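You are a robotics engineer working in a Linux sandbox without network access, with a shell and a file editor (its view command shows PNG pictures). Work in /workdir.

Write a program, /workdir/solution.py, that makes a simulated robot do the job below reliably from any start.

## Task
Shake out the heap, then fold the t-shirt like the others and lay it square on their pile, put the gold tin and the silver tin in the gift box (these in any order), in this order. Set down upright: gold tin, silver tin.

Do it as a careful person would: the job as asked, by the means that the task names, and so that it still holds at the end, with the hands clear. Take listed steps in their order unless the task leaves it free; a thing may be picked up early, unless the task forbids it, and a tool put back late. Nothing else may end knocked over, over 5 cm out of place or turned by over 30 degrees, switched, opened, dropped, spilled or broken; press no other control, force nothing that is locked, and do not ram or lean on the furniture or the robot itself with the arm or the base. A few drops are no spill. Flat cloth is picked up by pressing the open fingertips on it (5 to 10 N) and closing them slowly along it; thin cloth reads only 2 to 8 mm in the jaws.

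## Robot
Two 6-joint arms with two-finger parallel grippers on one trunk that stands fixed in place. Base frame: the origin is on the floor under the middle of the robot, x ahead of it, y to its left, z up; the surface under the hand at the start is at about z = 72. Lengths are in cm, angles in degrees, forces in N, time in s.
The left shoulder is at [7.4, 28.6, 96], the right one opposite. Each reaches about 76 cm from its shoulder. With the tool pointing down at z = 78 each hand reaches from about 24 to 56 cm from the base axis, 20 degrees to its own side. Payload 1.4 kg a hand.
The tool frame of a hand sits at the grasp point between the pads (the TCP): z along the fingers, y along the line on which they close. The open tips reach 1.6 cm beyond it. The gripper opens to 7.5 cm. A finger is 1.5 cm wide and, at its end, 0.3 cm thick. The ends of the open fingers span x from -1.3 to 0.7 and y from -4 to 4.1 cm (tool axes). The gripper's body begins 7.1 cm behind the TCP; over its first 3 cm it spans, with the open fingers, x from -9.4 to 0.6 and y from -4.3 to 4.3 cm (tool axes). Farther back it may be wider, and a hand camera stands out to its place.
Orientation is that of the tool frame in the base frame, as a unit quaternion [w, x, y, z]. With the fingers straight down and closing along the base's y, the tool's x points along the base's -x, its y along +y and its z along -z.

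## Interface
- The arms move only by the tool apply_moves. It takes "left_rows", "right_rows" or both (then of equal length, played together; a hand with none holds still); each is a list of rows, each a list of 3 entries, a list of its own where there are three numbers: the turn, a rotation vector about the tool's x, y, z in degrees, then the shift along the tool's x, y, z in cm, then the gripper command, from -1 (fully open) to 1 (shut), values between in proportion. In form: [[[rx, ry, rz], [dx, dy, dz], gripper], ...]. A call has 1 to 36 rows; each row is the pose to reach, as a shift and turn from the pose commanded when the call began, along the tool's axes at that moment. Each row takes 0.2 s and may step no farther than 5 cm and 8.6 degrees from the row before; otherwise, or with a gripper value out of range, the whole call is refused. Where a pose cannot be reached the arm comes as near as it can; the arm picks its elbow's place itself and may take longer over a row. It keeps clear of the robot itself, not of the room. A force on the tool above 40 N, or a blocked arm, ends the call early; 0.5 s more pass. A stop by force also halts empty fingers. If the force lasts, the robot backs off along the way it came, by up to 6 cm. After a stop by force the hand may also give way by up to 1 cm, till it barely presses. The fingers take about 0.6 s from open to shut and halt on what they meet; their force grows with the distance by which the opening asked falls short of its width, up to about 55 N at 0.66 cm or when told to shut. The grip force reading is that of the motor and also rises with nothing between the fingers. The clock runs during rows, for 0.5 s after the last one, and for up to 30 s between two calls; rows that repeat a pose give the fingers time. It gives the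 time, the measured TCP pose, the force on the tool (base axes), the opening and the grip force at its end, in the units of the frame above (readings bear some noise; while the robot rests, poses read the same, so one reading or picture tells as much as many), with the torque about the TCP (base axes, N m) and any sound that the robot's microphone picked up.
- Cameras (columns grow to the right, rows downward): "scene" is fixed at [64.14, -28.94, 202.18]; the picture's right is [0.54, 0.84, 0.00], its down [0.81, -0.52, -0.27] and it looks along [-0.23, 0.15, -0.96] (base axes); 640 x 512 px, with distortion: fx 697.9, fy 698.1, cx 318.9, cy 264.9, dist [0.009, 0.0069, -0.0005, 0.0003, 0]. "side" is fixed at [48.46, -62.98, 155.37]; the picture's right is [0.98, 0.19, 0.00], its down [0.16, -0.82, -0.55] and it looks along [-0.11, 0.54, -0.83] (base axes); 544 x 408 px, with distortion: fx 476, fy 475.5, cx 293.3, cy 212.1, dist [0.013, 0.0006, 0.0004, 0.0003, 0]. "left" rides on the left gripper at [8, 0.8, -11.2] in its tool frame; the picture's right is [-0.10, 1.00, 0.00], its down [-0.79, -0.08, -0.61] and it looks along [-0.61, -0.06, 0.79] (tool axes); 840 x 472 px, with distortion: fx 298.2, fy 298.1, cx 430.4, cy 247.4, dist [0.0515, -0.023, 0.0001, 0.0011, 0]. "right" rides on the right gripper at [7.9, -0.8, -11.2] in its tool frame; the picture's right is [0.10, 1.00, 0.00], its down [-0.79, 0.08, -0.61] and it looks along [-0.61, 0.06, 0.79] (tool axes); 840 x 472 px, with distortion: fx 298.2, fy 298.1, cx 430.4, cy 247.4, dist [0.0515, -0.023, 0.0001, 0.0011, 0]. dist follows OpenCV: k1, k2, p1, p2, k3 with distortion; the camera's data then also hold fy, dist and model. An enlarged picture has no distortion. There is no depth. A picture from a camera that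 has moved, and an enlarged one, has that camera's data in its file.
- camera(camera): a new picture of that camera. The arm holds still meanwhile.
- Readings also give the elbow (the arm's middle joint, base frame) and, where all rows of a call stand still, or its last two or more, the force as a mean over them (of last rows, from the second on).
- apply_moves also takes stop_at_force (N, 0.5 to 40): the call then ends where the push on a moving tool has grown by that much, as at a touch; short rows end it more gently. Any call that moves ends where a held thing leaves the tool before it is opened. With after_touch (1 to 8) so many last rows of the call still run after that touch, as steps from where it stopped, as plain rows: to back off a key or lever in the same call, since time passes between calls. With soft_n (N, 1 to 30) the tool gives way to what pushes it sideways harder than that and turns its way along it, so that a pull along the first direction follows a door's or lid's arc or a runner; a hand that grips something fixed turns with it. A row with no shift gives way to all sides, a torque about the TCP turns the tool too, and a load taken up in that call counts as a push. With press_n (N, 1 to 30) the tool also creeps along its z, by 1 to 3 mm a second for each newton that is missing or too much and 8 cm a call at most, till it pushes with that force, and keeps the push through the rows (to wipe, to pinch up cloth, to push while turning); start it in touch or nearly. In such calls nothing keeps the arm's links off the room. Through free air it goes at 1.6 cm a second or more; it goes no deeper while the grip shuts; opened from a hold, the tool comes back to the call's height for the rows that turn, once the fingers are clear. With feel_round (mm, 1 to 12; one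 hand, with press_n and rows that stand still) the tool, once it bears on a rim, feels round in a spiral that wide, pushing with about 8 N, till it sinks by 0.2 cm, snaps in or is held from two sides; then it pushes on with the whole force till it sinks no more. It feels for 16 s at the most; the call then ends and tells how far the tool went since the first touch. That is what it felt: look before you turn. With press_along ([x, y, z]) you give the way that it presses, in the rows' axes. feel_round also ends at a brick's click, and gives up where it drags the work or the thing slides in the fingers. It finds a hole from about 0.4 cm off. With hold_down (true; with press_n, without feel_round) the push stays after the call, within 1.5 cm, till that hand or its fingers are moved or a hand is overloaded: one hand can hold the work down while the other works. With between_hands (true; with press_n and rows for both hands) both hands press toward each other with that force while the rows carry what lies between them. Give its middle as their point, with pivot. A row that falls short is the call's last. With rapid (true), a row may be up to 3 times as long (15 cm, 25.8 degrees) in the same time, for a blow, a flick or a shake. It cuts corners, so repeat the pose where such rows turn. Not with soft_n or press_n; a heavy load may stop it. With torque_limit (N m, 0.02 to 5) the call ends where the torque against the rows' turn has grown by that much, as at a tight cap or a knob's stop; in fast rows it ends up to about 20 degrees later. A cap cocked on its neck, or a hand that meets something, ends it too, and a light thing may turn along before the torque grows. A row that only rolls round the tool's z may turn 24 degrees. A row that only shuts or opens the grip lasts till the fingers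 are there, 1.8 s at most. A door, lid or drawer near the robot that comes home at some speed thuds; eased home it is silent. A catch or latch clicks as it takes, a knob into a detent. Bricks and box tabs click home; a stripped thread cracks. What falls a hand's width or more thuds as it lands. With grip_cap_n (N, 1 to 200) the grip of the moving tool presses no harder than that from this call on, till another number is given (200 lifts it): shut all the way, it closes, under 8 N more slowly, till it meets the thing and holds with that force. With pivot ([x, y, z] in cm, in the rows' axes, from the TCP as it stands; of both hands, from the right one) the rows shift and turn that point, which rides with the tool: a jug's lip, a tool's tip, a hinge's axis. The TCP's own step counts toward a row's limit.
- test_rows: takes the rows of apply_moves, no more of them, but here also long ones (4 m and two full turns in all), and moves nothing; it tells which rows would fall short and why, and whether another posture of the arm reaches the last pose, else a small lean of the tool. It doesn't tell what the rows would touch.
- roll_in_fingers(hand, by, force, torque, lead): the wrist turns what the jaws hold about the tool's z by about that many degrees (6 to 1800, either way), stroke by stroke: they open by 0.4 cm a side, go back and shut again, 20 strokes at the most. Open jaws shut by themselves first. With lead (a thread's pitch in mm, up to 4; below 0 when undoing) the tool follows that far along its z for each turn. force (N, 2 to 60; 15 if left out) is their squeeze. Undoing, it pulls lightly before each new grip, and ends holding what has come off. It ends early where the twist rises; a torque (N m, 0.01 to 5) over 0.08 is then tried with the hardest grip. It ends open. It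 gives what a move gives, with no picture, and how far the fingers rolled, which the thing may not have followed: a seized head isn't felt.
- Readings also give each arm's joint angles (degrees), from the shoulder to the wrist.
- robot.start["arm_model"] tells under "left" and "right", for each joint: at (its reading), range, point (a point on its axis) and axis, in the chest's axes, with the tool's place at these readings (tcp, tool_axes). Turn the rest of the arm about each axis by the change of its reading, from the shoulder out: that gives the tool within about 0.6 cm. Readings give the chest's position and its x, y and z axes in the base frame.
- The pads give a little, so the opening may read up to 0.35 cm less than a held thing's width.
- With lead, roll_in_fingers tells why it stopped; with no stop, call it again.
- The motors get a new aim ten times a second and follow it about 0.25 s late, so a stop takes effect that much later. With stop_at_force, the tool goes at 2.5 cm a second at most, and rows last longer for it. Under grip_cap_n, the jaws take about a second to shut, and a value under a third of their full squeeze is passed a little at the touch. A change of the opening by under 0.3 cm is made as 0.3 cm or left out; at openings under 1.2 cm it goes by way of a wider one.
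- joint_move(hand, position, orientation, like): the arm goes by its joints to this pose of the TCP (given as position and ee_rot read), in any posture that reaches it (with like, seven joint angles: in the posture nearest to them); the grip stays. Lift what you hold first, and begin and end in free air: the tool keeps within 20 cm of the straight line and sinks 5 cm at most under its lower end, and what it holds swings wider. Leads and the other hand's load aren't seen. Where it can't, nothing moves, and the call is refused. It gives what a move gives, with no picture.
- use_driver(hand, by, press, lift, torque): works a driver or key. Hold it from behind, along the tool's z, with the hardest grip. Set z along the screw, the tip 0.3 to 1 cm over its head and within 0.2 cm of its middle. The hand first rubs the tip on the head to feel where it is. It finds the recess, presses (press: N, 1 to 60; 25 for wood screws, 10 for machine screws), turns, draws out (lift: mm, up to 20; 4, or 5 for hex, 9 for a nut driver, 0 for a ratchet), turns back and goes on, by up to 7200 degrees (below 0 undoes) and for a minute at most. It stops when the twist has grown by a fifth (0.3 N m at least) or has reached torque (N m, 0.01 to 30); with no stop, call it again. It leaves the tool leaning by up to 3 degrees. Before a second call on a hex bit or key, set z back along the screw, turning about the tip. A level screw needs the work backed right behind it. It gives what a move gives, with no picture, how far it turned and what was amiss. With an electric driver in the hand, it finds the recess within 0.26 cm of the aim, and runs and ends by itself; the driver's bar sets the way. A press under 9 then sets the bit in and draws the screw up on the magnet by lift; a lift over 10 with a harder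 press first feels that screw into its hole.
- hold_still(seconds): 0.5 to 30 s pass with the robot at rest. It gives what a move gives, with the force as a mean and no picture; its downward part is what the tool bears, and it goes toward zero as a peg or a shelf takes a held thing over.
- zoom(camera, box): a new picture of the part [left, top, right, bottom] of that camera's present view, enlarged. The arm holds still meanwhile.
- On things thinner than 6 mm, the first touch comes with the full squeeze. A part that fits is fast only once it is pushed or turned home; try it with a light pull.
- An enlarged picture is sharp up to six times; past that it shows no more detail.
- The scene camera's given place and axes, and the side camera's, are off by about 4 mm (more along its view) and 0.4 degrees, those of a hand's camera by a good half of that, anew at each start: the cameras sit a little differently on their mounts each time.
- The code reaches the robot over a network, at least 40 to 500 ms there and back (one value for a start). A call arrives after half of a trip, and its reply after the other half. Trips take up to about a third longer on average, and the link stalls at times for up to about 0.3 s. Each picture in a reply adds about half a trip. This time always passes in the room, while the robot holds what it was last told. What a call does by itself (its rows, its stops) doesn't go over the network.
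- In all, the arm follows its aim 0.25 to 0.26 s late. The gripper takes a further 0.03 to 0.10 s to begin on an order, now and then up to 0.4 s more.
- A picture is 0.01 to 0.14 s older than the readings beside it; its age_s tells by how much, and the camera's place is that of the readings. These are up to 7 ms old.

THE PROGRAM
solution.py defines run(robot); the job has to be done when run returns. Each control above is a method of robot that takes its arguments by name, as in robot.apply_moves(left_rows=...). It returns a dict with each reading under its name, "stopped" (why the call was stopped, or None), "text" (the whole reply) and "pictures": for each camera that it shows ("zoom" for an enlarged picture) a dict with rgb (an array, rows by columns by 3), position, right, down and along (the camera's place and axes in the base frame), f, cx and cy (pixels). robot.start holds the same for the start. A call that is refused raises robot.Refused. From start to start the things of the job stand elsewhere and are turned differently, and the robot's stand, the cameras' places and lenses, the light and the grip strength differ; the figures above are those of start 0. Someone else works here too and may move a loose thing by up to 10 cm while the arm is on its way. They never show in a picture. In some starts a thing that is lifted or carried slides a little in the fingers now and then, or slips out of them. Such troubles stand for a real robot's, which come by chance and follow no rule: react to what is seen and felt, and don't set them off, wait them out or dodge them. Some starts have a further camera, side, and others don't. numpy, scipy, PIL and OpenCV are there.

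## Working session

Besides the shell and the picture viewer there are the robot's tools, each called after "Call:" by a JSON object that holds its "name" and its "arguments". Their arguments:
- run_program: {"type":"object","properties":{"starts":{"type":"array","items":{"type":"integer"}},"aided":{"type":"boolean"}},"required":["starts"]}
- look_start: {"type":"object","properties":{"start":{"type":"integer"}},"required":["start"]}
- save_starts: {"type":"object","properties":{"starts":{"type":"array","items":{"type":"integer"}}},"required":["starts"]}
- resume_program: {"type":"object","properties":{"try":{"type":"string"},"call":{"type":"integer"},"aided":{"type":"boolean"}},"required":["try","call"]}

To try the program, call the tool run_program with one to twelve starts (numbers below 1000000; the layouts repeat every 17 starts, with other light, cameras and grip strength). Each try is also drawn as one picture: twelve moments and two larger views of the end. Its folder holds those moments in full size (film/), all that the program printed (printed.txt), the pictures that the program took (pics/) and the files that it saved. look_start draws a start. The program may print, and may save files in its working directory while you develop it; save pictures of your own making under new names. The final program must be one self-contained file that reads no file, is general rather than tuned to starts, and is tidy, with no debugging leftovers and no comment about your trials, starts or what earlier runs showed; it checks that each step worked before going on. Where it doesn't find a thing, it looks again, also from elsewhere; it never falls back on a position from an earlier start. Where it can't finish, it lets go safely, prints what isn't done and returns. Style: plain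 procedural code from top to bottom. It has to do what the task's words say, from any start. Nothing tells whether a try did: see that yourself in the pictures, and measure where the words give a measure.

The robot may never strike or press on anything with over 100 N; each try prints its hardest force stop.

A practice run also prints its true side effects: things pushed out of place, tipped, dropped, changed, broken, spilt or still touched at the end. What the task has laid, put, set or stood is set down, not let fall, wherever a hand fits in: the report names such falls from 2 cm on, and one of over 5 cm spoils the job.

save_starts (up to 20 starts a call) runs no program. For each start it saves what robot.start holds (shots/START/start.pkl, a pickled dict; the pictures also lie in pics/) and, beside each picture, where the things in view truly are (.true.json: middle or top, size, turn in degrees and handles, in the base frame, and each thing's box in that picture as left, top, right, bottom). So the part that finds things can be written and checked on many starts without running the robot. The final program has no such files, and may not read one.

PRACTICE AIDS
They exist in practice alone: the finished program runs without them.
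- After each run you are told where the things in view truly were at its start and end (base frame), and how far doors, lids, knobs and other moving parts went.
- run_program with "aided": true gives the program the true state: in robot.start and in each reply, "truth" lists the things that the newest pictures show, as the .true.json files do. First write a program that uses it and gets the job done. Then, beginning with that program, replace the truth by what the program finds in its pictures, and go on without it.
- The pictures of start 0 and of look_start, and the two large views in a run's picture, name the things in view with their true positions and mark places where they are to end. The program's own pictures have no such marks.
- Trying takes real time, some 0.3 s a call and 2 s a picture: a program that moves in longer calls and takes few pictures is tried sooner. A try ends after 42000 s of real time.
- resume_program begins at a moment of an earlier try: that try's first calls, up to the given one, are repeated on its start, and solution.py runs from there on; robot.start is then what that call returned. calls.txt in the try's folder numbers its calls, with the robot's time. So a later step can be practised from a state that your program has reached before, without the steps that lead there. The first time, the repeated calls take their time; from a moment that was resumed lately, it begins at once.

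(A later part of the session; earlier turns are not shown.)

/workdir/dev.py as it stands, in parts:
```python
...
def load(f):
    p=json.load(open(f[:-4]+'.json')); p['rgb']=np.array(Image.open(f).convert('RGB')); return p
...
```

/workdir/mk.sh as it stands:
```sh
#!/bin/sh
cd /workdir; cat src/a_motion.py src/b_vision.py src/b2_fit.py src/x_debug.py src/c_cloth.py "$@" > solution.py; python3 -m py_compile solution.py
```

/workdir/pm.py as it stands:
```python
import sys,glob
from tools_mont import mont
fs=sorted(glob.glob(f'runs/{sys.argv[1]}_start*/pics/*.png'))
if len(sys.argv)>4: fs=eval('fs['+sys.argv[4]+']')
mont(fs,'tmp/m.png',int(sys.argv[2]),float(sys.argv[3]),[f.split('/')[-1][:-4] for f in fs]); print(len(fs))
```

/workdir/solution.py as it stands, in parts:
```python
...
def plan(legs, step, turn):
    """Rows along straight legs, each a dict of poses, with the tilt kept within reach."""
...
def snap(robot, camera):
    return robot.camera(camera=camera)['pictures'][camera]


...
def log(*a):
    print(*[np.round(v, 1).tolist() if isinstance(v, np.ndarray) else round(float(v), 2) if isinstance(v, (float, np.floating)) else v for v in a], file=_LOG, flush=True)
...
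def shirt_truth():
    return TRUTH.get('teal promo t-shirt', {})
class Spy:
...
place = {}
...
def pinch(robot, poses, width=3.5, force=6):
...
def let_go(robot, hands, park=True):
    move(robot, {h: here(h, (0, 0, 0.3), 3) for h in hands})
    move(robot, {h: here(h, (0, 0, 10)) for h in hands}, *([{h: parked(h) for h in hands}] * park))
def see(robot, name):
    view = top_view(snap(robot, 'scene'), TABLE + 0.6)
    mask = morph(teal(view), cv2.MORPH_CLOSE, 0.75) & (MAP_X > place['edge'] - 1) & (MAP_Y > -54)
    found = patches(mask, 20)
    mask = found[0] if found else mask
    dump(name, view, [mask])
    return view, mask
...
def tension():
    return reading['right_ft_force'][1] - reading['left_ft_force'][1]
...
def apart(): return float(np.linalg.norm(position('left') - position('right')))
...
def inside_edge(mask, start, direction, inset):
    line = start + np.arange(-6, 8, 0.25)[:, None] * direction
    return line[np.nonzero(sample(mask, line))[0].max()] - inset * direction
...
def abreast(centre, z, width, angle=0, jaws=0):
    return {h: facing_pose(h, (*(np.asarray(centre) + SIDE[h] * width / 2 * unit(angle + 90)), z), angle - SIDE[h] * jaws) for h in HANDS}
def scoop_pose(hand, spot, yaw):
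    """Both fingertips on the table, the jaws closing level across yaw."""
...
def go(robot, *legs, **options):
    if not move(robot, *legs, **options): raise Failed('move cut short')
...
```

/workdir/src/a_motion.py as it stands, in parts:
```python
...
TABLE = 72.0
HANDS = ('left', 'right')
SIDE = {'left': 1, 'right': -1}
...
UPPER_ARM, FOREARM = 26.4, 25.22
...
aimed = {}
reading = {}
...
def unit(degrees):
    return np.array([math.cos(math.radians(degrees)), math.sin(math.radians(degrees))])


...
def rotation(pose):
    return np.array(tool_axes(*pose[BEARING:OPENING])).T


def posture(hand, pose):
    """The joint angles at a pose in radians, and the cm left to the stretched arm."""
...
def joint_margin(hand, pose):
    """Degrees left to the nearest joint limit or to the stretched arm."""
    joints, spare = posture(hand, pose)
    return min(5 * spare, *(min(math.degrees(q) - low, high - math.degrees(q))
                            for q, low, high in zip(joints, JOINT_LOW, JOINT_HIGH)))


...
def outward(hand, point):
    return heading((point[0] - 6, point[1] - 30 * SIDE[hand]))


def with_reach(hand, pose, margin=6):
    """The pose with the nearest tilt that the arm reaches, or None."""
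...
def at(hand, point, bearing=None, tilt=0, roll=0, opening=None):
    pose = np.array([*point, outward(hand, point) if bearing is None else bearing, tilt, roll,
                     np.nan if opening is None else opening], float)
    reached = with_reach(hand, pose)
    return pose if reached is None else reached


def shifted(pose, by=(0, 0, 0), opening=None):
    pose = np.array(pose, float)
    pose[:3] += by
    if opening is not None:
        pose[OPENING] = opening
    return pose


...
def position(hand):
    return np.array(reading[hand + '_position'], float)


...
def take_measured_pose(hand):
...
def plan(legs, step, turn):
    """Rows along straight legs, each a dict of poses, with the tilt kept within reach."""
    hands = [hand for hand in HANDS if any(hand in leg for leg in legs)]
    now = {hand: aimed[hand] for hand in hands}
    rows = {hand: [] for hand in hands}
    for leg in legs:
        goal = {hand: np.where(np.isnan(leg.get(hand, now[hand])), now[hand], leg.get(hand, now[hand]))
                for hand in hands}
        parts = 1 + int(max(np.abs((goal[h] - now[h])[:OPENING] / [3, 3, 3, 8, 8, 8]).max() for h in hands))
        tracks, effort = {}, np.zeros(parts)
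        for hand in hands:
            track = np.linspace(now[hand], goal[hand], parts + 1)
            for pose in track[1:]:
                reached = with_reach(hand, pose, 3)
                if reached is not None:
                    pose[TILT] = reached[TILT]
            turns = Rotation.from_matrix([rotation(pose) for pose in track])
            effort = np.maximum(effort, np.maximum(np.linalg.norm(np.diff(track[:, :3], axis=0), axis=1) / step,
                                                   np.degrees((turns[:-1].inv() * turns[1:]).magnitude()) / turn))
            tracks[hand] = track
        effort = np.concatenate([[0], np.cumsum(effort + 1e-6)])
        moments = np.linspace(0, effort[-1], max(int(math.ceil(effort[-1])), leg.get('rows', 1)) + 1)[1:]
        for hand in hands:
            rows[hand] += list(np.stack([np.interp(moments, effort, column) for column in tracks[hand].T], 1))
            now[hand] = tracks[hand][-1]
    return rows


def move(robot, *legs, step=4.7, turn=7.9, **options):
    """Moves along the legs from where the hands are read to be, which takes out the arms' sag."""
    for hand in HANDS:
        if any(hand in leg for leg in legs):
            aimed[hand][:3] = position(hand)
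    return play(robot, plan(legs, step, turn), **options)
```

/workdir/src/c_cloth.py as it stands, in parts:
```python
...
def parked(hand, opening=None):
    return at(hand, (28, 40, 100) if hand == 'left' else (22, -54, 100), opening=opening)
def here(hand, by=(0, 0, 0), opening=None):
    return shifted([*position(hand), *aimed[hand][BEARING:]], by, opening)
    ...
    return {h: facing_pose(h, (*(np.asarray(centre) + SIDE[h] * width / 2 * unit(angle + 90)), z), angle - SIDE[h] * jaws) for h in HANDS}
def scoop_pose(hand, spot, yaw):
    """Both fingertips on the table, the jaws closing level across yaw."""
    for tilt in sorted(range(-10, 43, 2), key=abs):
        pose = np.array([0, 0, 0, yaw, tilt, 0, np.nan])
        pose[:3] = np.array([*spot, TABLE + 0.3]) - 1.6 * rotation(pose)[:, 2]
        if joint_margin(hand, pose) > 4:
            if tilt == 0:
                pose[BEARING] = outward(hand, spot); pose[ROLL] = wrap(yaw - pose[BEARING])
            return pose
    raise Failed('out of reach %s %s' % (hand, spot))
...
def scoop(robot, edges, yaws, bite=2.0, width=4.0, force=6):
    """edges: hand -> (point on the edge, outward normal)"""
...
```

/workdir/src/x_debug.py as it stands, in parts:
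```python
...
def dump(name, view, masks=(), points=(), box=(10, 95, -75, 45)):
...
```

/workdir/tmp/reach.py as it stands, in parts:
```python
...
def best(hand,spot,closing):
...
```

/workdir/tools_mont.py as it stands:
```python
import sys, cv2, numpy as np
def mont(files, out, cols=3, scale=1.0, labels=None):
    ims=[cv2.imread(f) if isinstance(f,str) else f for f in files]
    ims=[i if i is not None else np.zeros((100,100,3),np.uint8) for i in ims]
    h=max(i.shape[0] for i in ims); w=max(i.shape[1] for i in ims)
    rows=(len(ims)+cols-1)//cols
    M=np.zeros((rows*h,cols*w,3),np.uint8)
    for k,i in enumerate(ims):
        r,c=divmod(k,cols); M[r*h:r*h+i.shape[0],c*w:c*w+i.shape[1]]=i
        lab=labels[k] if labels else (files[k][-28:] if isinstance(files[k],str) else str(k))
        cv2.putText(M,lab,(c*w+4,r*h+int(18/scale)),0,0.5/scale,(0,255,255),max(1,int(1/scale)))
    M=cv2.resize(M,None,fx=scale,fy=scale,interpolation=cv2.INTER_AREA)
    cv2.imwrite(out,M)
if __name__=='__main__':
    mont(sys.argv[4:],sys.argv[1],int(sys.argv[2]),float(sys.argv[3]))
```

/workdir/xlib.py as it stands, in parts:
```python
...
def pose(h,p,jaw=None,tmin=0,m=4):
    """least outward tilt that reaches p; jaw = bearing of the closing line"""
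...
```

```bash
cd /workdir; python3 - <<'E'
s=open('src/a_motion.py').read()
s=s.replace('''    reached = with_reach(hand, pose)
    return pose if reached is None else reached''','''    for margin in (13, 8, 3):
        reached = with_reach(hand, pose, margin)
        if reached is not None:
            return reached
    return pose''')
s=s.replace("reached = with_reach(hand, pose, 3)","reached = with_reach(hand, pose, 3 if pose[Z] < TABLE + 12 else 9)")
open('src/a_motion.py','w').write(s)
E
cat > src/e21.py <<'E'


def run(robot):
    robot = Spy(robot); reading.update(robot.start); place['edge'] = 33
    aimed['left'] = np.array([40.4, -1.2, 75.9, -42, 0, -48, 0]); aimed['right'] = np.array([39.6, -32, 75.9, -3, 0, 93, 0])
    m = -17
    width = 33.5; phi = 20; F = np.array([60.5, -13]); d = unit(phi); n = unit(phi + 90)
    def hold(c, z, w, a=phi): return abreast(c, z, w, a, 90)
    go(robot, hold((42, m), 90, width - 2, 0), hold((38, m), 101, width, 0), hold((29, m), 101, width, 0), hold((29, m), 90, width, 0), step=3.5)
    log('tension', tension(), apart()); snap(robot, 'side')
    go(robot, hold((40, m), 86, width, 0), hold((50, m + 1), 79, width, 10), hold(F - 2 * d, 74.5, width - 1), hold(F, 74.2, width - 3), step=2.5)
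    let_go(robot, HANDS)
    view, mask = see(robot, 'flipped'); snap(robot, 'side')
    neck = np.array(shirt_truth()['neck'][:2])
    spots = {'left': inside_edge(mask, neck + 10.75 * n + 22 * d, d, 1.5), 'right': inside_edge(mask, neck + 10.75 * n + 2 * d, -d, 2.5)}
    log('spots', *spots.values())
    if not pinch(robot, {'left': scoop_pose('left', spots['left'], phi), 'right': scoop_pose('right', spots['right'], phi)}, 7, 8): return
    for h in HANDS: snap(robot, h)
E
./mk.sh src/e21.py; cat > tmp/chk.py <<'E'
import runpy,numpy as np
G=runpy.run_path('/workdir/solution.py'); globals().update({k:v for k,v in G.items() if not k.startswith('__')})
for yaw in (20,0,-20,-40): 
  for h,s in (('left',(57,-3)),('right',(38,-10))):
    try: print(h,yaw,scoop_pose(h,s,yaw).round())
    except Failed as e: print(e)
E
cd tmp; python3 chk.py
```

```text
left 20 [56. -3. 73. 20. 42.  0. nan]
right 20 [ 38. -10.  74.  32.   0. -12.  nan]
left 0 [56. -3. 74.  0. 32.  0. nan]
right 0 [ 38. -10.  74.  32.   0. -32.  nan]
left -20 [ 56.  -3.  74. -20.  28.   0.  nan]
right -20 [ 38. -10.  74.  32.   0. -52.  nan]
left -40 [ 56.  -3.  74. -40.  28.   0.  nan]
right -40 [ 38. -10.  74.  32.   0. -72.  nan]
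```

```bash
cd /workdir; python3 - <<'E'
s=open('src/e21.py').read()
a=s.index("    spots = {")
s=s[:a]+'''    end = inside_edge(mask, neck + 10.75 * n + 22 * d, d, 0); spot = inside_edge(mask, neck + 10.75 * n + 2 * d, -d, 3)
    log('spots', end, spot)
    if not pinch(robot, {'right': scoop_pose('right', spot, phi)}, 7, 8): return
    if not scoop(robot, {'left': (end, phi)}, {'left': phi - 90}, 3, 5): return
    for h in HANDS: snap(robot, h)
    width = apart() + 2.5; c = (end + spot) / 2
    def ridge(c, z, w, a=0): return {'left': abreast(c, z, w, a)['left'], 'right': abreast(c, z, w, a, 90)['right']}
    go(robot, ridge(c, 84, width - 2, phi - 90), ridge((46, -12), 100, width, -30), ridge((44, -12), 115, width), step=3)
    log('tension', tension(), apart()); snap(robot, 'side')
    far = 60; w = 23
    go(robot, ridge((far - 19, -12), 72 + w + 18, width), ridge((far, -12), 72 + w, width), step=2.5)
    snap(robot, 'side')
    go(robot, ridge((far - 14, -12), 82, width - 0.5), ridge((far - 20, -12), 76, width - 1.5), ridge((far - 22, -12), 74.8, width - 2.5), step=2.5)
    let_go(robot, HANDS)
    view, mask = see(robot, 'packet'); snap(robot, 'side')
'''
open('src/e21.py','w').write(s)
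E
./mk.sh src/e21.py
```

```text
(no output)
```

Call:
{"name": "resume_program", "arguments": {"try": "023_start11", "call": 93, "aided": true}}

```text
start 11: the program crashed; ended at 229 s after 16 calls; force stops 0; side effects: promo tee is still touched; picture: runs/026_start11/film.png
truly, at the start (base frame, cm): teal promo t-shirt middle [56.3, -47.1, 75.6], its own corners (two of the hem, then the upper outer ends) [[55.9, -54.5, 72.3], [54.2, -45.9, 74.0], [66.4, -45.6, 72.1], [48.6, -52.5, 72.1]], the middle of its top edge [61.1, -37.8, 72.3], 17% lying open; gold tin middle [42.8, -5.8, 75.3], turned -90.0 degrees; gift box top [56.3, -9.4, 72.8], turned -90.0 degrees; silver tin middle [42.8, -13.2, 75.3], turned -90.0 degrees; barcode reader clear key middle [41.6, 18.8, 76.3], slid to -0.0 (shut 0.0, open 0.2); barcode reader power key middle [43.0, 21.2, 76.3], slid to -0.0 (shut 0.0, open 0.2); barcode reader middle [44.0, 19.0, 74.2], turned -30.0 degrees; gift tray middle [50.3, -9.5, 72.5], turned -90.0 degrees; gift box middle [56.3, -9.4, 74.9], turned -90.0 degrees
truly, at the end (base frame, cm): teal promo t-shirt middle [50.2, -14.2, 72.9], its own corners (two of the hem, then the upper outer ends) [[43.4, -32.5, 72.2], [38.7, -6.2, 72.2], [38.8, -2.4, 72.1], [49.5, -32.8, 72.1]], the middle of its top edge [37.8, -16.7, 72.4], 46% lying open; gold tin middle [63.8, 13.8, 75.3], turned -94.0 degrees; gift box top [74.9, 13.0, 72.8], turned -92.0 degrees; silver tin middle [61.4, 9.6, 75.3], turned -91.0 degrees; barcode reader middle [44.0, 19.0, 74.2], turned -30.0 degrees; barcode reader clear key middle [41.6, 18.8, 76.3], slid to -0.0 (shut 0.0, open 0.2); barcode reader power key middle [43.0, 21.2, 76.3], slid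 to -0.0 (shut 0.0, open 0.2); gift tray middle [69.0, 13.1, 72.5], turned -92.0 degrees; gift box middle [74.9, 13.0, 74.9], turned -92.0 degrees; strawberry wafer pack middle [62.0, 33.5, 73.1], turned -86.0 degrees
truly, parts that move: barcode reader clear key slides from 0 (shut) to 2 (open) mm: -0 at the start, -0 to -0 on the way, -0 at the end; barcode reader power key slides from 0 (shut) to 2 (open) mm: -0 at the start, -0 to -0 on the way, -0 at the end
Traceback (most recent call last):
  File "solution.py", line 542, in run
    go(robot, ridge(c, 84, width - 2, phi - 90), ridge((46, -12), 100, width, -30), ridge((44, -12), 115, width), step=3)
    ~~^^^^^^^^^^^^^^^^^^^^^^^^^^^^^^^^^^^^^^^^^^^^^^^^^^^^^^^^^^^^^^^^^^^^^^^^^^^^^^^^^^^^^^^^^^^^^^^^^^^^^^^^^^^^^^^^^^^
  File "solution.py", line 493, in go
    if not move(robot, *legs, **options): raise Failed('move cut short')
                                          ^^^^^^^^^^^^^^^^^^^^^^^^^^^^^^
<run_path>.Failed: move cut short
```

```bash
cd /workdir; cut -c1-200 runs/026_start11/log.txt; python3 pm.py 026 4 0.6
```

```text
1 go t=197.6 real 48 n 16  l [29.0, -0.2, 90.0] b-53 t0 err[-0.1, -1.3, 1.4] 1deg F[-0.4, 0.4, -0.3] w0.31 | r [29.0, -33.8, 90.0] b-9 t0 err[0.3, 0.2, 0.8] 1deg F[0.3, -0.1, 0.2] w0.44
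tension -0.5 32.05
2  camera side
3 go t=202.2 real 116 n 18  l [55.3, 1.3, 74.2] b-30 t24 err[0.3, 0.1, 0.6] 1deg F[2.7, -2.0, 3.4] w0.29 | r [65.7, -27.3, 74.2] b3 t20 err[-0.1, -0.3, 0.5] 1deg F[-2.8, -1.0, 1.0] w0.42
4 let_go t=203.1 real 129 n 1  l [55.6, 1.4, 75.1] b-30 t24 err[0.4, 0.3, -0.2] 2deg F[-2.6, 1.5, 3.3] w2.99 | r [65.6, -27.6, 75.0] b3 t20 err[0.2, 0.0, -0.2] 1deg F[-0.6, 0.0, -0.5] w3.02
5 let_go t=208.6 real 151 n 24  l [28.0, 40.0, 100.0] b24 t6 err[-0.6, -0.1, -0.5] 2deg F[0.7, -0.6, -0.8] w2.99 | r [22.0, -54.0, 100.0] b-56 t8 err[-0.2, 0.0, -1.1] 1deg F[-0.1, 1.8, -1.3] w3.02
6 see camera scene [[46, -35, 72], [38, -2, 72], [40, 2, 72], [52, -34, 72]] neck [39.6, -19.6, 72.2] open 0.5
7  camera side
spots [59.4, -0.9] [41.3, -7.5]
8 pinch t=212.5 real 156 n 14  r [41.3, -7.5, 77.9] b32 t0 err[0.1, 0.4, 1.3] 1deg F[0.2, 0.2, 1.3] w7.02
9 pinch t=221.3 real 293 n 11  r [41.3, -7.5, 75.9] b32 t0 err[-0.4, -0.2, -1.5] 0deg F[3.1, 1.8, 0.6] w0.70
10 scoop t=224.2 real 351 n 15  l [58.6, -0.2, 77.6] b-70 t36 err[-6.2, 8.8, 8.4] 21deg F[-1.3, 0.9, -0.4] w6.45
    TEXT left hand out of reach, approached as far as the arm can: row 11 (row 11: the arm would meet the other arm; short by 3.1 cm and 6.0 degrees)
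11 edge_seen<scoop camera left
edge left [-0.9, -0.6, -1.1, -1.1, -1.1, -1.6, -1.6]
12 scoop t=225.3 real 374 n 4  l [57.6, -0.7, 75.6] b-70 t34 err[-5.2, 9.3, 10.4] 21deg F[-1.1, 0.2, 0.3] w6.45
    TEXT left hand out of reach, approached as far as the arm can: row 1 (row 1: the arm would meet the other arm; short by 3.7 cm and 5.0 degrees)
13 scoop t=226.9 real 403 n 17  l [57.6, -0.7, 75.6] b-70 t34 err[-5.1, 9.3, 10.4] 20deg F[-0.8, 0.3, 1.0] w5.04
    TEXT left hand out of reach, approached as far as the arm can: row 1 (row 1: the arm would meet the other arm; short by 2.4 cm and 3.0 degrees)
14  camera left
15  camera right
16 go t=228.7 real 443 n 19  l [44.0, 0.8, 115.0] b-38 t48 err[8.5, 7.7, -29.1] 52deg F[-0.9, 0.8, -0.1] w0.00 | r [44.0, -24.8, 115.0] b8 t34 err[-3.2, 17.0, -38.6] 77deg F[1.1, 1.0, 0.1] w0.70
    TEXT left hand out of reach, approached as far as the arm can: row 1 (row 1: the arm would meet the other arm; short by 2.3 cm and 5.0 degrees)
6
```

View /workdir/tmp/m.png

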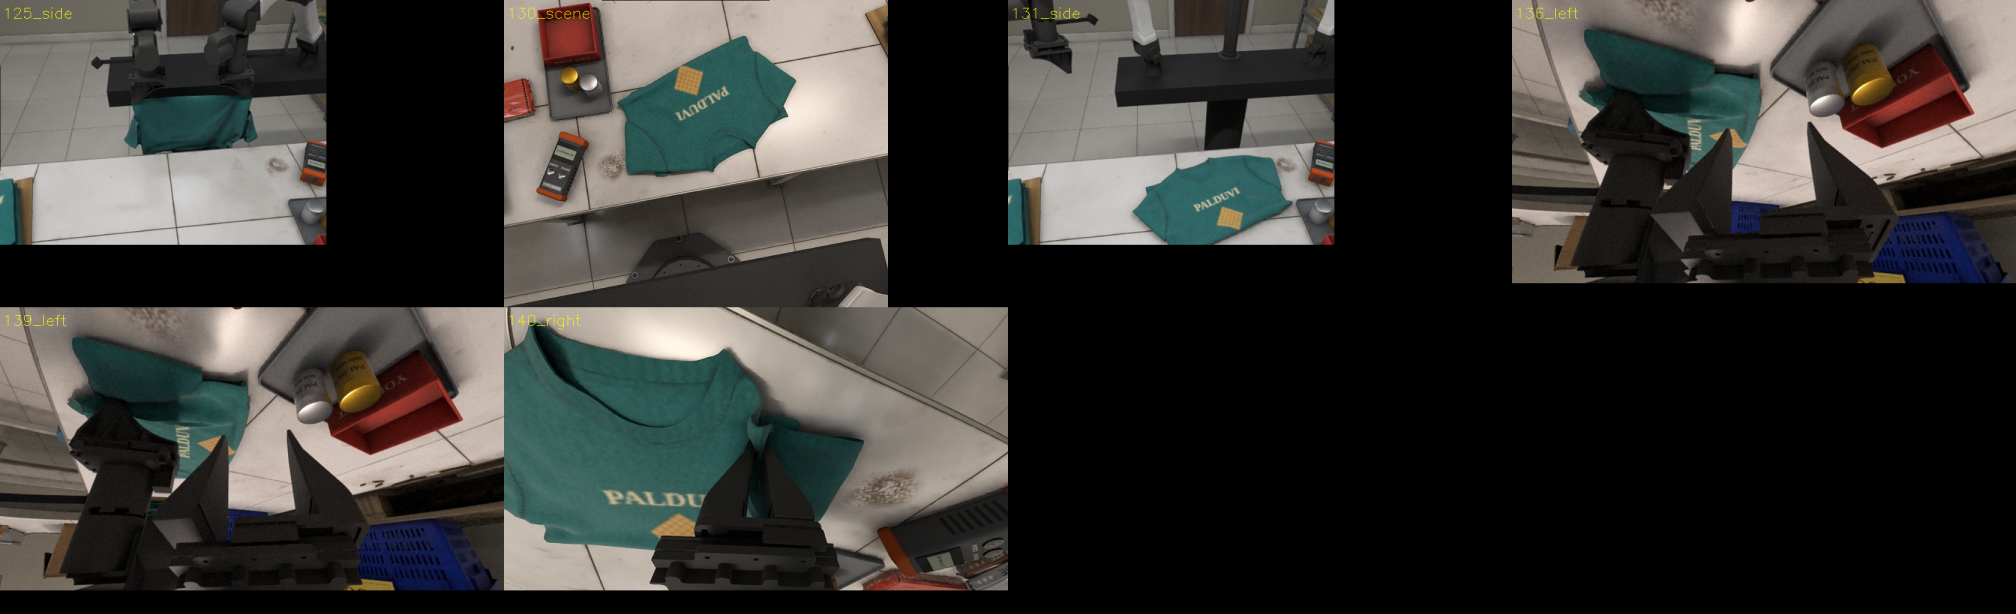

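```bash
cd /workdir
cat > src/e22.py <<'E'


import re, json
def run(robot):
    reading.update(robot.start)
    for h in HANDS: take_measured_pose(h)
    move(robot, {h: parked(h) for h in HANDS})
    rng = np.random.default_rng(1); out = []
    def row(h, p):
        base = rotation(aimed[h]).T
        return [Rotation.from_matrix(base @ rotation(p)).as_rotvec(degrees=True).tolist(), (base @ (p[:3] - position(h))).tolist(), 0]
    while len(out) < 260:
        z = rng.choice([76, 76, 90, 110])
        b = np.array([rng.uniform(30, 60), rng.uniform(-25, 5), z]); a = b + (rng.uniform(-22, 22), -6, rng.uniform(-2, 6))
        P = {}
        for h, p in (('left', a), ('right', b)):
            P[h] = at(h, p, outward(h, p) + rng.uniform(-30, 30), rng.choice([0, 0, 15, 30]), rng.uniform(-85, 85), 3)
        far = shifted(P['left'], (0, 40, 0))
        if min(joint_margin('left', q) for q in np.linspace(far, P['left'], 6)) < 4 or joint_margin('right', P['right']) < 4: continue
        r = robot.test_rows(left_rows=[row('left', far), row('left', P['left'])], right_rows=[row('right', P['right'])] * 2)
        out.append([P['left'][:6].tolist(), P['right'][:6].tolist(), r['text']])
    json.dump(out, open('coll.json', 'w'))
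    print(out[0][2], out[1][2], list(r))
E
./mk.sh src/e22.py
```

```text
(no output)
```

Call:
{"name": "run_program", "arguments": {"starts": [3], "aided": true}}

```text
start 3: the program ran to its end; ended at 59 s after 261 calls; force stops 0; side effects: none; picture: runs/027_start3/film.png
truly, at the start (base frame, cm): teal promo t-shirt middle [45.2, -33.9, 75.5], its own corners (two of the hem, then the upper outer ends) [[39.1, -36.4, 72.1], [44.2, -31.6, 72.1], [56.0, -34.9, 72.1], [47.5, -37.8, 72.1]], the middle of its top edge [46.7, -36.1, 79.6], 17% lying open; gold tin middle [33.2, 9.6, 75.3], turned -88.0 degrees; gift box top [46.8, 6.4, 72.8], turned -88.0 degrees; silver tin middle [33.4, 2.2, 75.3], turned -88.0 degrees; gift tray middle [40.8, 6.2, 72.5], turned -88.0 degrees; gift box middle [46.8, 6.4, 74.9], turned -88.0 degrees; barcode reader clear key middle [31.6, 33.8, 76.3], slid to -0.0 (shut 0.0, open 0.2); barcode reader middle [34.0, 34.0, 74.2], turned -30.0 degrees; barcode reader power key middle [33.0, 36.2, 76.3], slid to -0.0 (shut 0.0, open 0.2)
truly, at the end (base frame, cm): teal promo t-shirt middle [45.2, -33.9, 75.5], its own corners (two of the hem, then the upper outer ends) [[39.1, -36.4, 72.1], [44.2, -31.6, 72.1], [56.0, -34.9, 72.1], [47.5, -37.8, 72.1]], the middle of its top edge [46.7, -36.1, 79.6], 17% lying open; gold tin middle [33.2, 9.6, 75.3], turned -88.0 degrees; gift box top [46.8, 6.4, 72.8], turned -88.0 degrees; silver tin middle [33.4, 2.2, 75.3], turned -88.0 degrees; barcode reader power key middle [33.0, 36.2, 76.3], slid to -0.0 (shut 0.0, open 0.2); barcode reader clear key middle [31.6, 33.8, 76.3], slid to -0.0 (shut 0.0, open 0.2); barcode reader middle [34.0, 34.0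, 74.2], turned -30.0 degrees; folded teal t-shirt middle [41.5, -69.0, 77.8], turned -98.0 degrees; folded teal t-shirt middle [42.0, -69.1, 75.7], turned -97.0 degrees; folded teal t-shirt middle [41.4, -69.8, 73.6], turned -100.0 degrees; t-shirt board middle [41.5, -69.1, 72.3], turned -98.0 degrees; strawberry wafer pack middle [52.0, 48.5, 73.1], turned -86.0 degrees
truly, parts that move: barcode reader clear key slides from 0 (shut) to 2 (open) mm: -0 at the start, -0 to -0 on the way, -0 at the end; barcode reader power key slides from 0 (shut) to 2 (open) mm: -0 at the start, -0 to -0 on the way, -0 at the end
left hand would fall short: row 2 (row 2: the arm would meet the other arm; short by 5.4 cm and 0.0 degrees; another posture of the arm reaches the last pose) left hand would fall short: row 2 (row 2: the arm would meet the other arm; short by 8.0 cm and 0.0 degrees; another posture of the arm reaches the last pose) ['stopped', 'text', 'left hand would fall short', 'truth', 'pictures']
```

```bash
cd /workdir; cat > tmp/fitcoll.py <<'E'
exec(open('dev.py').read())
import re,collections
from scipy.optimize import least_squares
D=json.load(open('runs/027_start3/coll.json'))
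print(collections.Counter(re.sub(r'[\d.]+ cm.*?degrees','',t)[:150] for _,_,t in D).most_common(8))
def chain(hand,pose):
    (swing,sh,el,wr,_,_),_=posture(hand,pose); a=unit(-SIDE[hand]*math.degrees(swing)); R=rotation(pose)
    j=np.cumsum([(2,96),UPPER_ARM*np.array([math.sin(sh),math.cos(sh)]),FOREARM*np.array([math.sin(sh+el-.24),math.cos(sh+el-.24)])],0)
    J=np.array([[*(np.array((6,30*SIDE[hand]))+a*r),z] for r,z in j])
    return J,pose[:3],R
def spheres(c,q):
    J,p,R=c; T=lambda x,z:p+R[:,0]*x+R[:,2]*z; w=T(-4.4,-16.6)
    segs=[(J[1],J[2],q[0]),(J[2],w,q[1]),(w,T(-4.4,-10),q[2]),(T(q[7],-9),T(-3,-9),q[3]),(T(0,q[8]),T(q[5],q[6]),q[4]),(T(-3,-6),T(0,0),q[9])]
    return np.vstack([np.linspace(a,b,7) for a,b,_ in segs]),np.repeat([r for *_,r in segs],7)
def dist(cl,cr,q):
    (a,ra),(b,rb)=spheres(cl,q),spheres(cr,q); d=np.linalg.norm(a[:,None]-b,axis=2)-ra[:,None]-rb
    return d.min()
B=[];Fr=[]
for l,r,t in D:
    m=re.search(r'^left hand would fall short: row 2 \(row 2: the arm would meet the other arm; short by ([\d.]+) cm and ([\d.]+)',t)
    l=np.array(l+[0]); r=np.array(r+[0])
    if m and 'right hand' not in t: B.append((chain('left',shifted(l,(0,float(m[1]),0))),chain('right',r)))
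    elif 'fall short' not in t: Fr.append((chain('left',l),chain('right',r)))
print(len(B),len(Fr))
def res(q): return np.array([dist(a,b,q) for a,b in B]+[min(0,dist(a,b,q)) for a,b in Fr])
o=least_squares(res,[4.5,5,5,5,3,9,-12,-7,-12,3],loss='soft_l1',diff_step=1e-2)
print(o.x.round(1)); r=res(o.x); print(np.percentile(r[:len(B)],[0,5,25,50,75,95,100]).round(1), np.sort(r[len(B):])[:5])
E
python3 tmp/fitcoll.py
```

```text
[('left hand would fall short: row 2 (row 2: the arm would meet the other arm; short by ; another posture of the arm reaches the last pose)', 188), ('every row is in reach', 46), ("left hand would fall short: row 1, 2 (row 1: the arm would meet the robot's body; short by ; no clear posture reaches the last pose from here)", 7), ('right hand would fall short: row 1, 2 (row 1: joint 6 at its end (1 is at the shoulder); short by ; another posture of the arm reaches the last pose)', 6), ("left hand would fall short: row 1, 2 (row 1: the arm would meet the robot's body; short by ; no clear posture reaches the last pose from here; it does", 4), ('left hand would fall short: row 2 (row 2: the arm would meet the other arm; short by ; no clear posture reaches the last pose from here; it does with ', 3), ("left hand would fall short: row 1, 2 (row 1: the arm would meet the robot's body; short by ; another posture of the arm reaches the last pose)", 2), ('left hand would fall short: row 2 (row 2: the arm would meet the other arm; short by ; no clear posture reaches the last pose from here)', 1)]
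192 46
[  4.5   6.3   3.3   3.1  -3.3  12.3 -12.4  -5.1 -30.8   0.8]
[-4.4 -2.4 -0.8  0.   1.1  2.6  7.2] [-4.60063233 -3.15203121 -2.97193012 -2.49421961 -1.8331563 ]
```

```bash
cd /workdir; cat >> tmp/fitcoll.py <<'E'
def pack(L):
    return [[np.array([c[h][k] for c in L]) for k in range(3)] for h in (0,1)]
PB,PF=pack(B),pack(Fr)
def sph(P,q,side):
    J,p,R=P; w=p-4.4*R[:,:,0]-16.6*R[:,:,2]
    pts=[J[:,1]+(J[:,2]-J[:,1])*t for t in (0,.25,.5,.75,1)]; rad=[q[0]]*4+[q[1]]
    pts.append(w); rad.append(q[2])
    for x,y,z,r in q[3:].reshape(-1,4): pts.append(p+R@np.array([x,side*y,z])); rad.append(r)
    return np.stack(pts,1),np.array(rad)
def dd(P,q):
    (a,ra),(b,rb)=sph(P[0],q,1),sph(P[1],q,-1)
    return (np.linalg.norm(a[:,:,None]-b[:,None],axis=3)-ra[:,None]-rb).reshape(len(a),-1).min(1)
rng=np.random.default_rng(0); best=None
for k in range(25):
    q0=np.concatenate([[4.5,5.5,5],(np.array([[-5,0,-10,5],[8,0,-12,3],[0,0,-3,2],[3,0,-12,3],[-6,0,-13,4]])+rng.normal(0,2,(5,4))*[1.3,0.5,1,.3]).ravel()])
    f=lambda q:np.concatenate([dd(PB,q),np.minimum(0,dd(PF,q)),0.05*(q-q0)])
    o=least_squares(f,q0,loss='soft_l1')
    if best is None or o.cost<best.cost: best=o
q=best.x; print(q[:3].round(1),q[3:].reshape(-1,4).round(1)); print(np.percentile(dd(PB,q),[0,5,25,50,75,95,100]).round(1),np.sort(dd(PF,q))[:5].round(1))
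E
python3 tmp/fitcoll.py | tail -7
```

```text
[-4.4 -2.4 -0.8  0.   1.1  2.6  7.2] [-4.60063233 -3.15203121 -2.97193012 -2.49421961 -1.8331563 ]
[2.8 6.5 4.9] [[ -7.1  -4.1  -6.9   1.3]
 [ 10.1   4.1 -10.9   2.4]
 [ -6.    4.2  -2.9   1.7]
 [ -2.3  -3.6  -9.7   1.1]
 [ -6.1   1.8 -17.5   5.5]]
[-2.4 -1.4 -0.6  0.   0.6  1.9  5.9] [-3.  -2.  -1.8 -1.3 -1. ]
```

```bash
cd /workdir; cat > coll.py <<'E'
_Q=np.array([[-7.1,-4.1,-6.9,1.3],[10.1,4.1,-10.9,2.4],[-6,4.2,-2.9,1.7],[-2.3,-3.6,-9.7,1.1],[-6.1,1.8,-17.5,5.5],[0,0,-2,1.5],[8,-1,-11,2.5],[-5,0,-9,4.3]])
def _spheres(hand,pose):
    (swing,sh,el,wr,_,_),_=posture(hand,pose); a=unit(-SIDE[hand]*math.degrees(swing)); R=rotation(pose)
    j=np.cumsum([(2,96),UPPER_ARM*np.array([math.sin(sh),math.cos(sh)]),FOREARM*np.array([math.sin(sh+el-.24),math.cos(sh+el-.24)])],0)
    J=np.array([[*(np.array((6,30*SIDE[hand]))+a*r),z] for r,z in j]); p=pose[:3]
    pts=[J[1]+(J[2]-J[1])*t for t in (0,.25,.5,.75,1)]+[p-4.4*R[:,0]-16.6*R[:,2]]+[p+R@(x,SIDE[hand]*y,z) for x,y,z,_ in _Q]
    return np.array(pts),np.array([3.3]*4+[6.5,4.9]+list(_Q[:,3]))
def clearance(l,r):
    (a,ra),(b,rb)=_spheres('left',l),_spheres('right',r)
    return (np.linalg.norm(a[:,None]-b,axis=2)-ra[:,None]-rb).min()
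E
echo "exec(open('/workdir/coll.py').read())" >> dev.py
cat > tmp/chk.py <<'E'
exec(open('dev.py').read())
def tip(hand,spot,yaw,least=0):
    for tilt in range(least,45,2):
        pose=np.array([0,0,0,yaw,tilt,0,0.]); pose[:3]=np.array([*spot,72.3])-1.6*rotation(pose)[:,2]
        if joint_margin(hand,pose)>5: return pose
for edge,my in ((33,-13),(28,-13),(28,-18),(23,-13),(18,-10)):
  for phi in (20,30,40):
    F=np.array([edge+28,my]); d,n=unit(phi),unit(phi+90)
    E=F+10.75*n-1*d; S=E-18*d; out=[]
    for ly in (phi-90,phi-60,phi-45):
      for ry,rt in ((phi,0),(phi,25),(phi-30,0),(phi-30,20),(phi-90,0)):
        l,r=tip('left',E,ly),tip('right',S,ry,rt)
        out.append('  -' if l is None or r is None else '%3d'%min(clearance(shifted(l,(0,0,k)),shifted(r,(0,0,k))) for k in (0,4)))
      out.append('(%s)|'%('-' if l is None else '%2d'%l[4]))
    print(edge,my,phi,S.round(),' '.join(out))
E
python3 tmp/chk.py
```

```text
33 -13 20 [39. -9.]   1   8   3   6   7 (32)|  -1   6   0   5   4 (28)|  -2   3   0   4   3 (28)|
33 -13 30 [ 39. -13.]   1   8   3   6   7 (28)|   0   6   0   5   5 (26)|  -1   3   0   4   3 (28)|
33 -13 40 [ 40. -17.]   1   8   3   6   7 (26)|   0   6   1   5   5 (26)|  -1   3   0   4   3 (28)|
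28 -13 20 [34. -9.]   0   8   1   6   5 (20)|   0   6   0   6   4 (18)|  -1   3   0   3   3 (20)|
28 -13 30 [ 34. -13.]   0   7   1   6   5 (18)|   0   6   0   6   5 (18)|   0   3   0   3   3 (18)|
28 -13 40 [ 35. -17.]   0   7   1   6   6 (16)|   0   6   1   5   5 (16)|   0   3   0   3   3 (18)|
28 -18 20 [ 34. -14.]   1   8   2   6   7 (28)|  -1   6   0   5   4 (26)|  -2   3   0   3   3 (26)|
28 -18 30 [ 34. -18.]   1   8   3   6   7 (26)|   0   6   1   6   5 (24)|  -1   3   0   3   3 (26)|
28 -18 40 [ 35. -22.]   1   8   3   6   7 (24)|   0   6   1   5   6 (26)|  -1   3   0   4   3 (28)|
23 -13 20 [29. -9.]   0   7   0   6   4 (10)|   0   6   1   5   5 (10)|   0   3   1   3   4 (10)|
23 -13 30 [ 29. -13.]   0   7   0   7   5 ( 8)|   1   6   1   5   5 ( 8)|   1   4   2   3   4 ( 8)|
23 -13 40 [ 30. -17.]   0   7   1   7   5 ( 8)|   1   6   2   5   6 ( 8)|   1   4   2   3   4 ( 8)|
18 -10 20 [24. -6.]   0   7   1   6   - ( 0)|   2   6   3   5   - ( 0)|   1   5   3   3   - ( 0)|
18 -10 30 [ 24. -10.]   1   7   1   7   5 ( 0)|   3   6   3   5   7 ( 0)|   1   5   3   3   6 ( 0)|
18 -10 40 [ 25. -14.]   1   7   1   7   4 ( 0)|   3   6   3   5   7 ( 0)|   1   5   3   3   6 ( 0)|
```

```bash
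cd /workdir; sed -i 's/def scoop_pose(hand, spot, yaw):/def scoop_pose(hand, spot, yaw, least=0):/; s/for tilt in sorted(range(-10, 43, 2), key=abs):/for tilt in sorted(range(-10, 43, 2), key=lambda t: abs(t - least)):/' src/c_cloth.py
cat > src/e23.py <<'E'


def run(robot):
    robot = Spy(robot); reading.update(robot.start); place['edge'] = 33
    for h in HANDS: aimed[h] = parked(h, 3)
    phi = 20; d = unit(phi); n = unit(phi + 90)
    view, mask = see(robot, 'flipped')
    neck = np.array(shirt_truth()['neck'][:2])
    end = inside_edge(mask, neck + 10.75 * n + 22 * d, d, 0); spot = inside_edge(mask, neck + 10.75 * n + 2 * d, -d, 2.5)
    log('spots', end, spot)
    if not scoop(robot, {'left': (end, phi)}, {'left': phi - 90}, 3, 5): return
    if not pinch(robot, {'right': scoop_pose('right', spot, phi, 22)}, 7, 8): return
    for h in HANDS: snap(robot, h)
    width = apart() + 2.5; c = (end + spot) / 2
    def ridge(c, z, w, a=0):
        P = abreast(c, z, w, a); P['right'] = at('right', P['right'][:3], a + 90 - 25 * (a > -40), 22, 25 * (a > -40)); return P
    def ridge(c, z, w, a=0):
        P = abreast(c, z, w, a); b = outward('right', P['right'][:2]); b += 0.4 * (a + 90 - b)
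        P['right'] = at('right', P['right'][:3], b, 22, a + 90 - b); return P
    go(robot, {h: here(h, (0, 0, 8)) for h in HANDS}, ridge((46, -10), 100, width, -30), ridge((44, -12), 115, width), step=3)
    log('tension', tension(), apart()); snap(robot, 'side')
    far = 60; w = 22
    go(robot, ridge((far - 19, -12), 72 + w + 18, width), ridge((far, -12), 72 + w, width), step=2.5)
    snap(robot, 'side')
    go(robot, ridge((far - 13, -12), 82, width - 0.5), ridge((far - 18, -12), 76, width - 1.5), ridge((far - 20, -12), 74.8, width - 2.5), step=2.5)
    let_go(robot, HANDS)
    view, mask = see(robot, 'packet'); snap(robot, 'side')
E
./mk.sh src/e23.py; cat > tmp/chk.py <<'E'
import runpy,numpy as np
G=runpy.run_path('/workdir/solution.py'); globals().update({k:v for k,v in G.items() if not k.startswith('__')})
exec(open('/workdir/coll.py').read())
def ridge(c, z, w, a=0):
    P = abreast(c, z, w, a); b = outward('right', P['right'][:2]); b += 0.4 * (a + 90 - b)
    P['right'] = at('right', P['right'][:3], b, 22, a + 90 - b); return P
aimed['left']=shifted(scoop_pose('left',(58,-1),-70),(0,0,1),0); aimed['right']=shifted(scoop_pose('right',(41,-7.5),20,22),(0,0,1),0)
w=20.5
R=plan([{h:shifted(aimed[h],(0,0,8)) for h in HANDS},ridge((46,-10),100,w,-30),ridge((44,-12),115,w),ridge((41,-12),112,w),ridge((60,-12),94,w),ridge((40,-12),74.8,w-2.5)],4,8)
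for l,r in list(zip(R['left'],R['right']))[::3]: print(l[:6].round(),r[:6].round(),round(joint_margin('left',l)),round(joint_margin('right',r)),round(clearance(l,r),1))
E
cd tmp; python3 chk.py
```

```text
[ 58.  -0.  77. -70.  34.   0.] [40. -8. 77. 20. 22.  0.] 5 66 7.9
[ 57.  -0.  86. -64.  36.   1.] [ 41. -10.  86.  22.  22.   4.] 10 59 7.7
[ 53.  -1.  94. -46.  37.   3.] [ 41. -15.  94.  30.  22.  17.] 17 42 8.4
[ 50.  -1. 103. -36.  40.  12.] [ 41. -20. 103.  36.  26.  30.] 16 27 10.7
[ 45.  -2. 112. -39.  48.  33.] [ 43. -22. 112.  41.  36.  43.] 17 18 14.0
[ 41.  -2. 112. -42.  40.  42.] [ 41. -22. 112.  43.  34.  47.] 14 14 14.1
[ 49.  -2. 104. -37.  43.  37.] [ 49. -22. 104.  42.  31.  48.] 23 26 13.9
[ 57.  -2.  97. -32.  47.  32.] [ 57. -22.  97.  41.  27.  49.] 20 22 13.3
[ 54.  -2.  89. -34.  34.  34.] [ 54. -22.  89.  42.  25.  48.] 19 41 11.7
[ 46.  -3.  80. -40.  14.  40.] [ 46. -21.  80.  44.  23.  46.] 19 44 8.8
```

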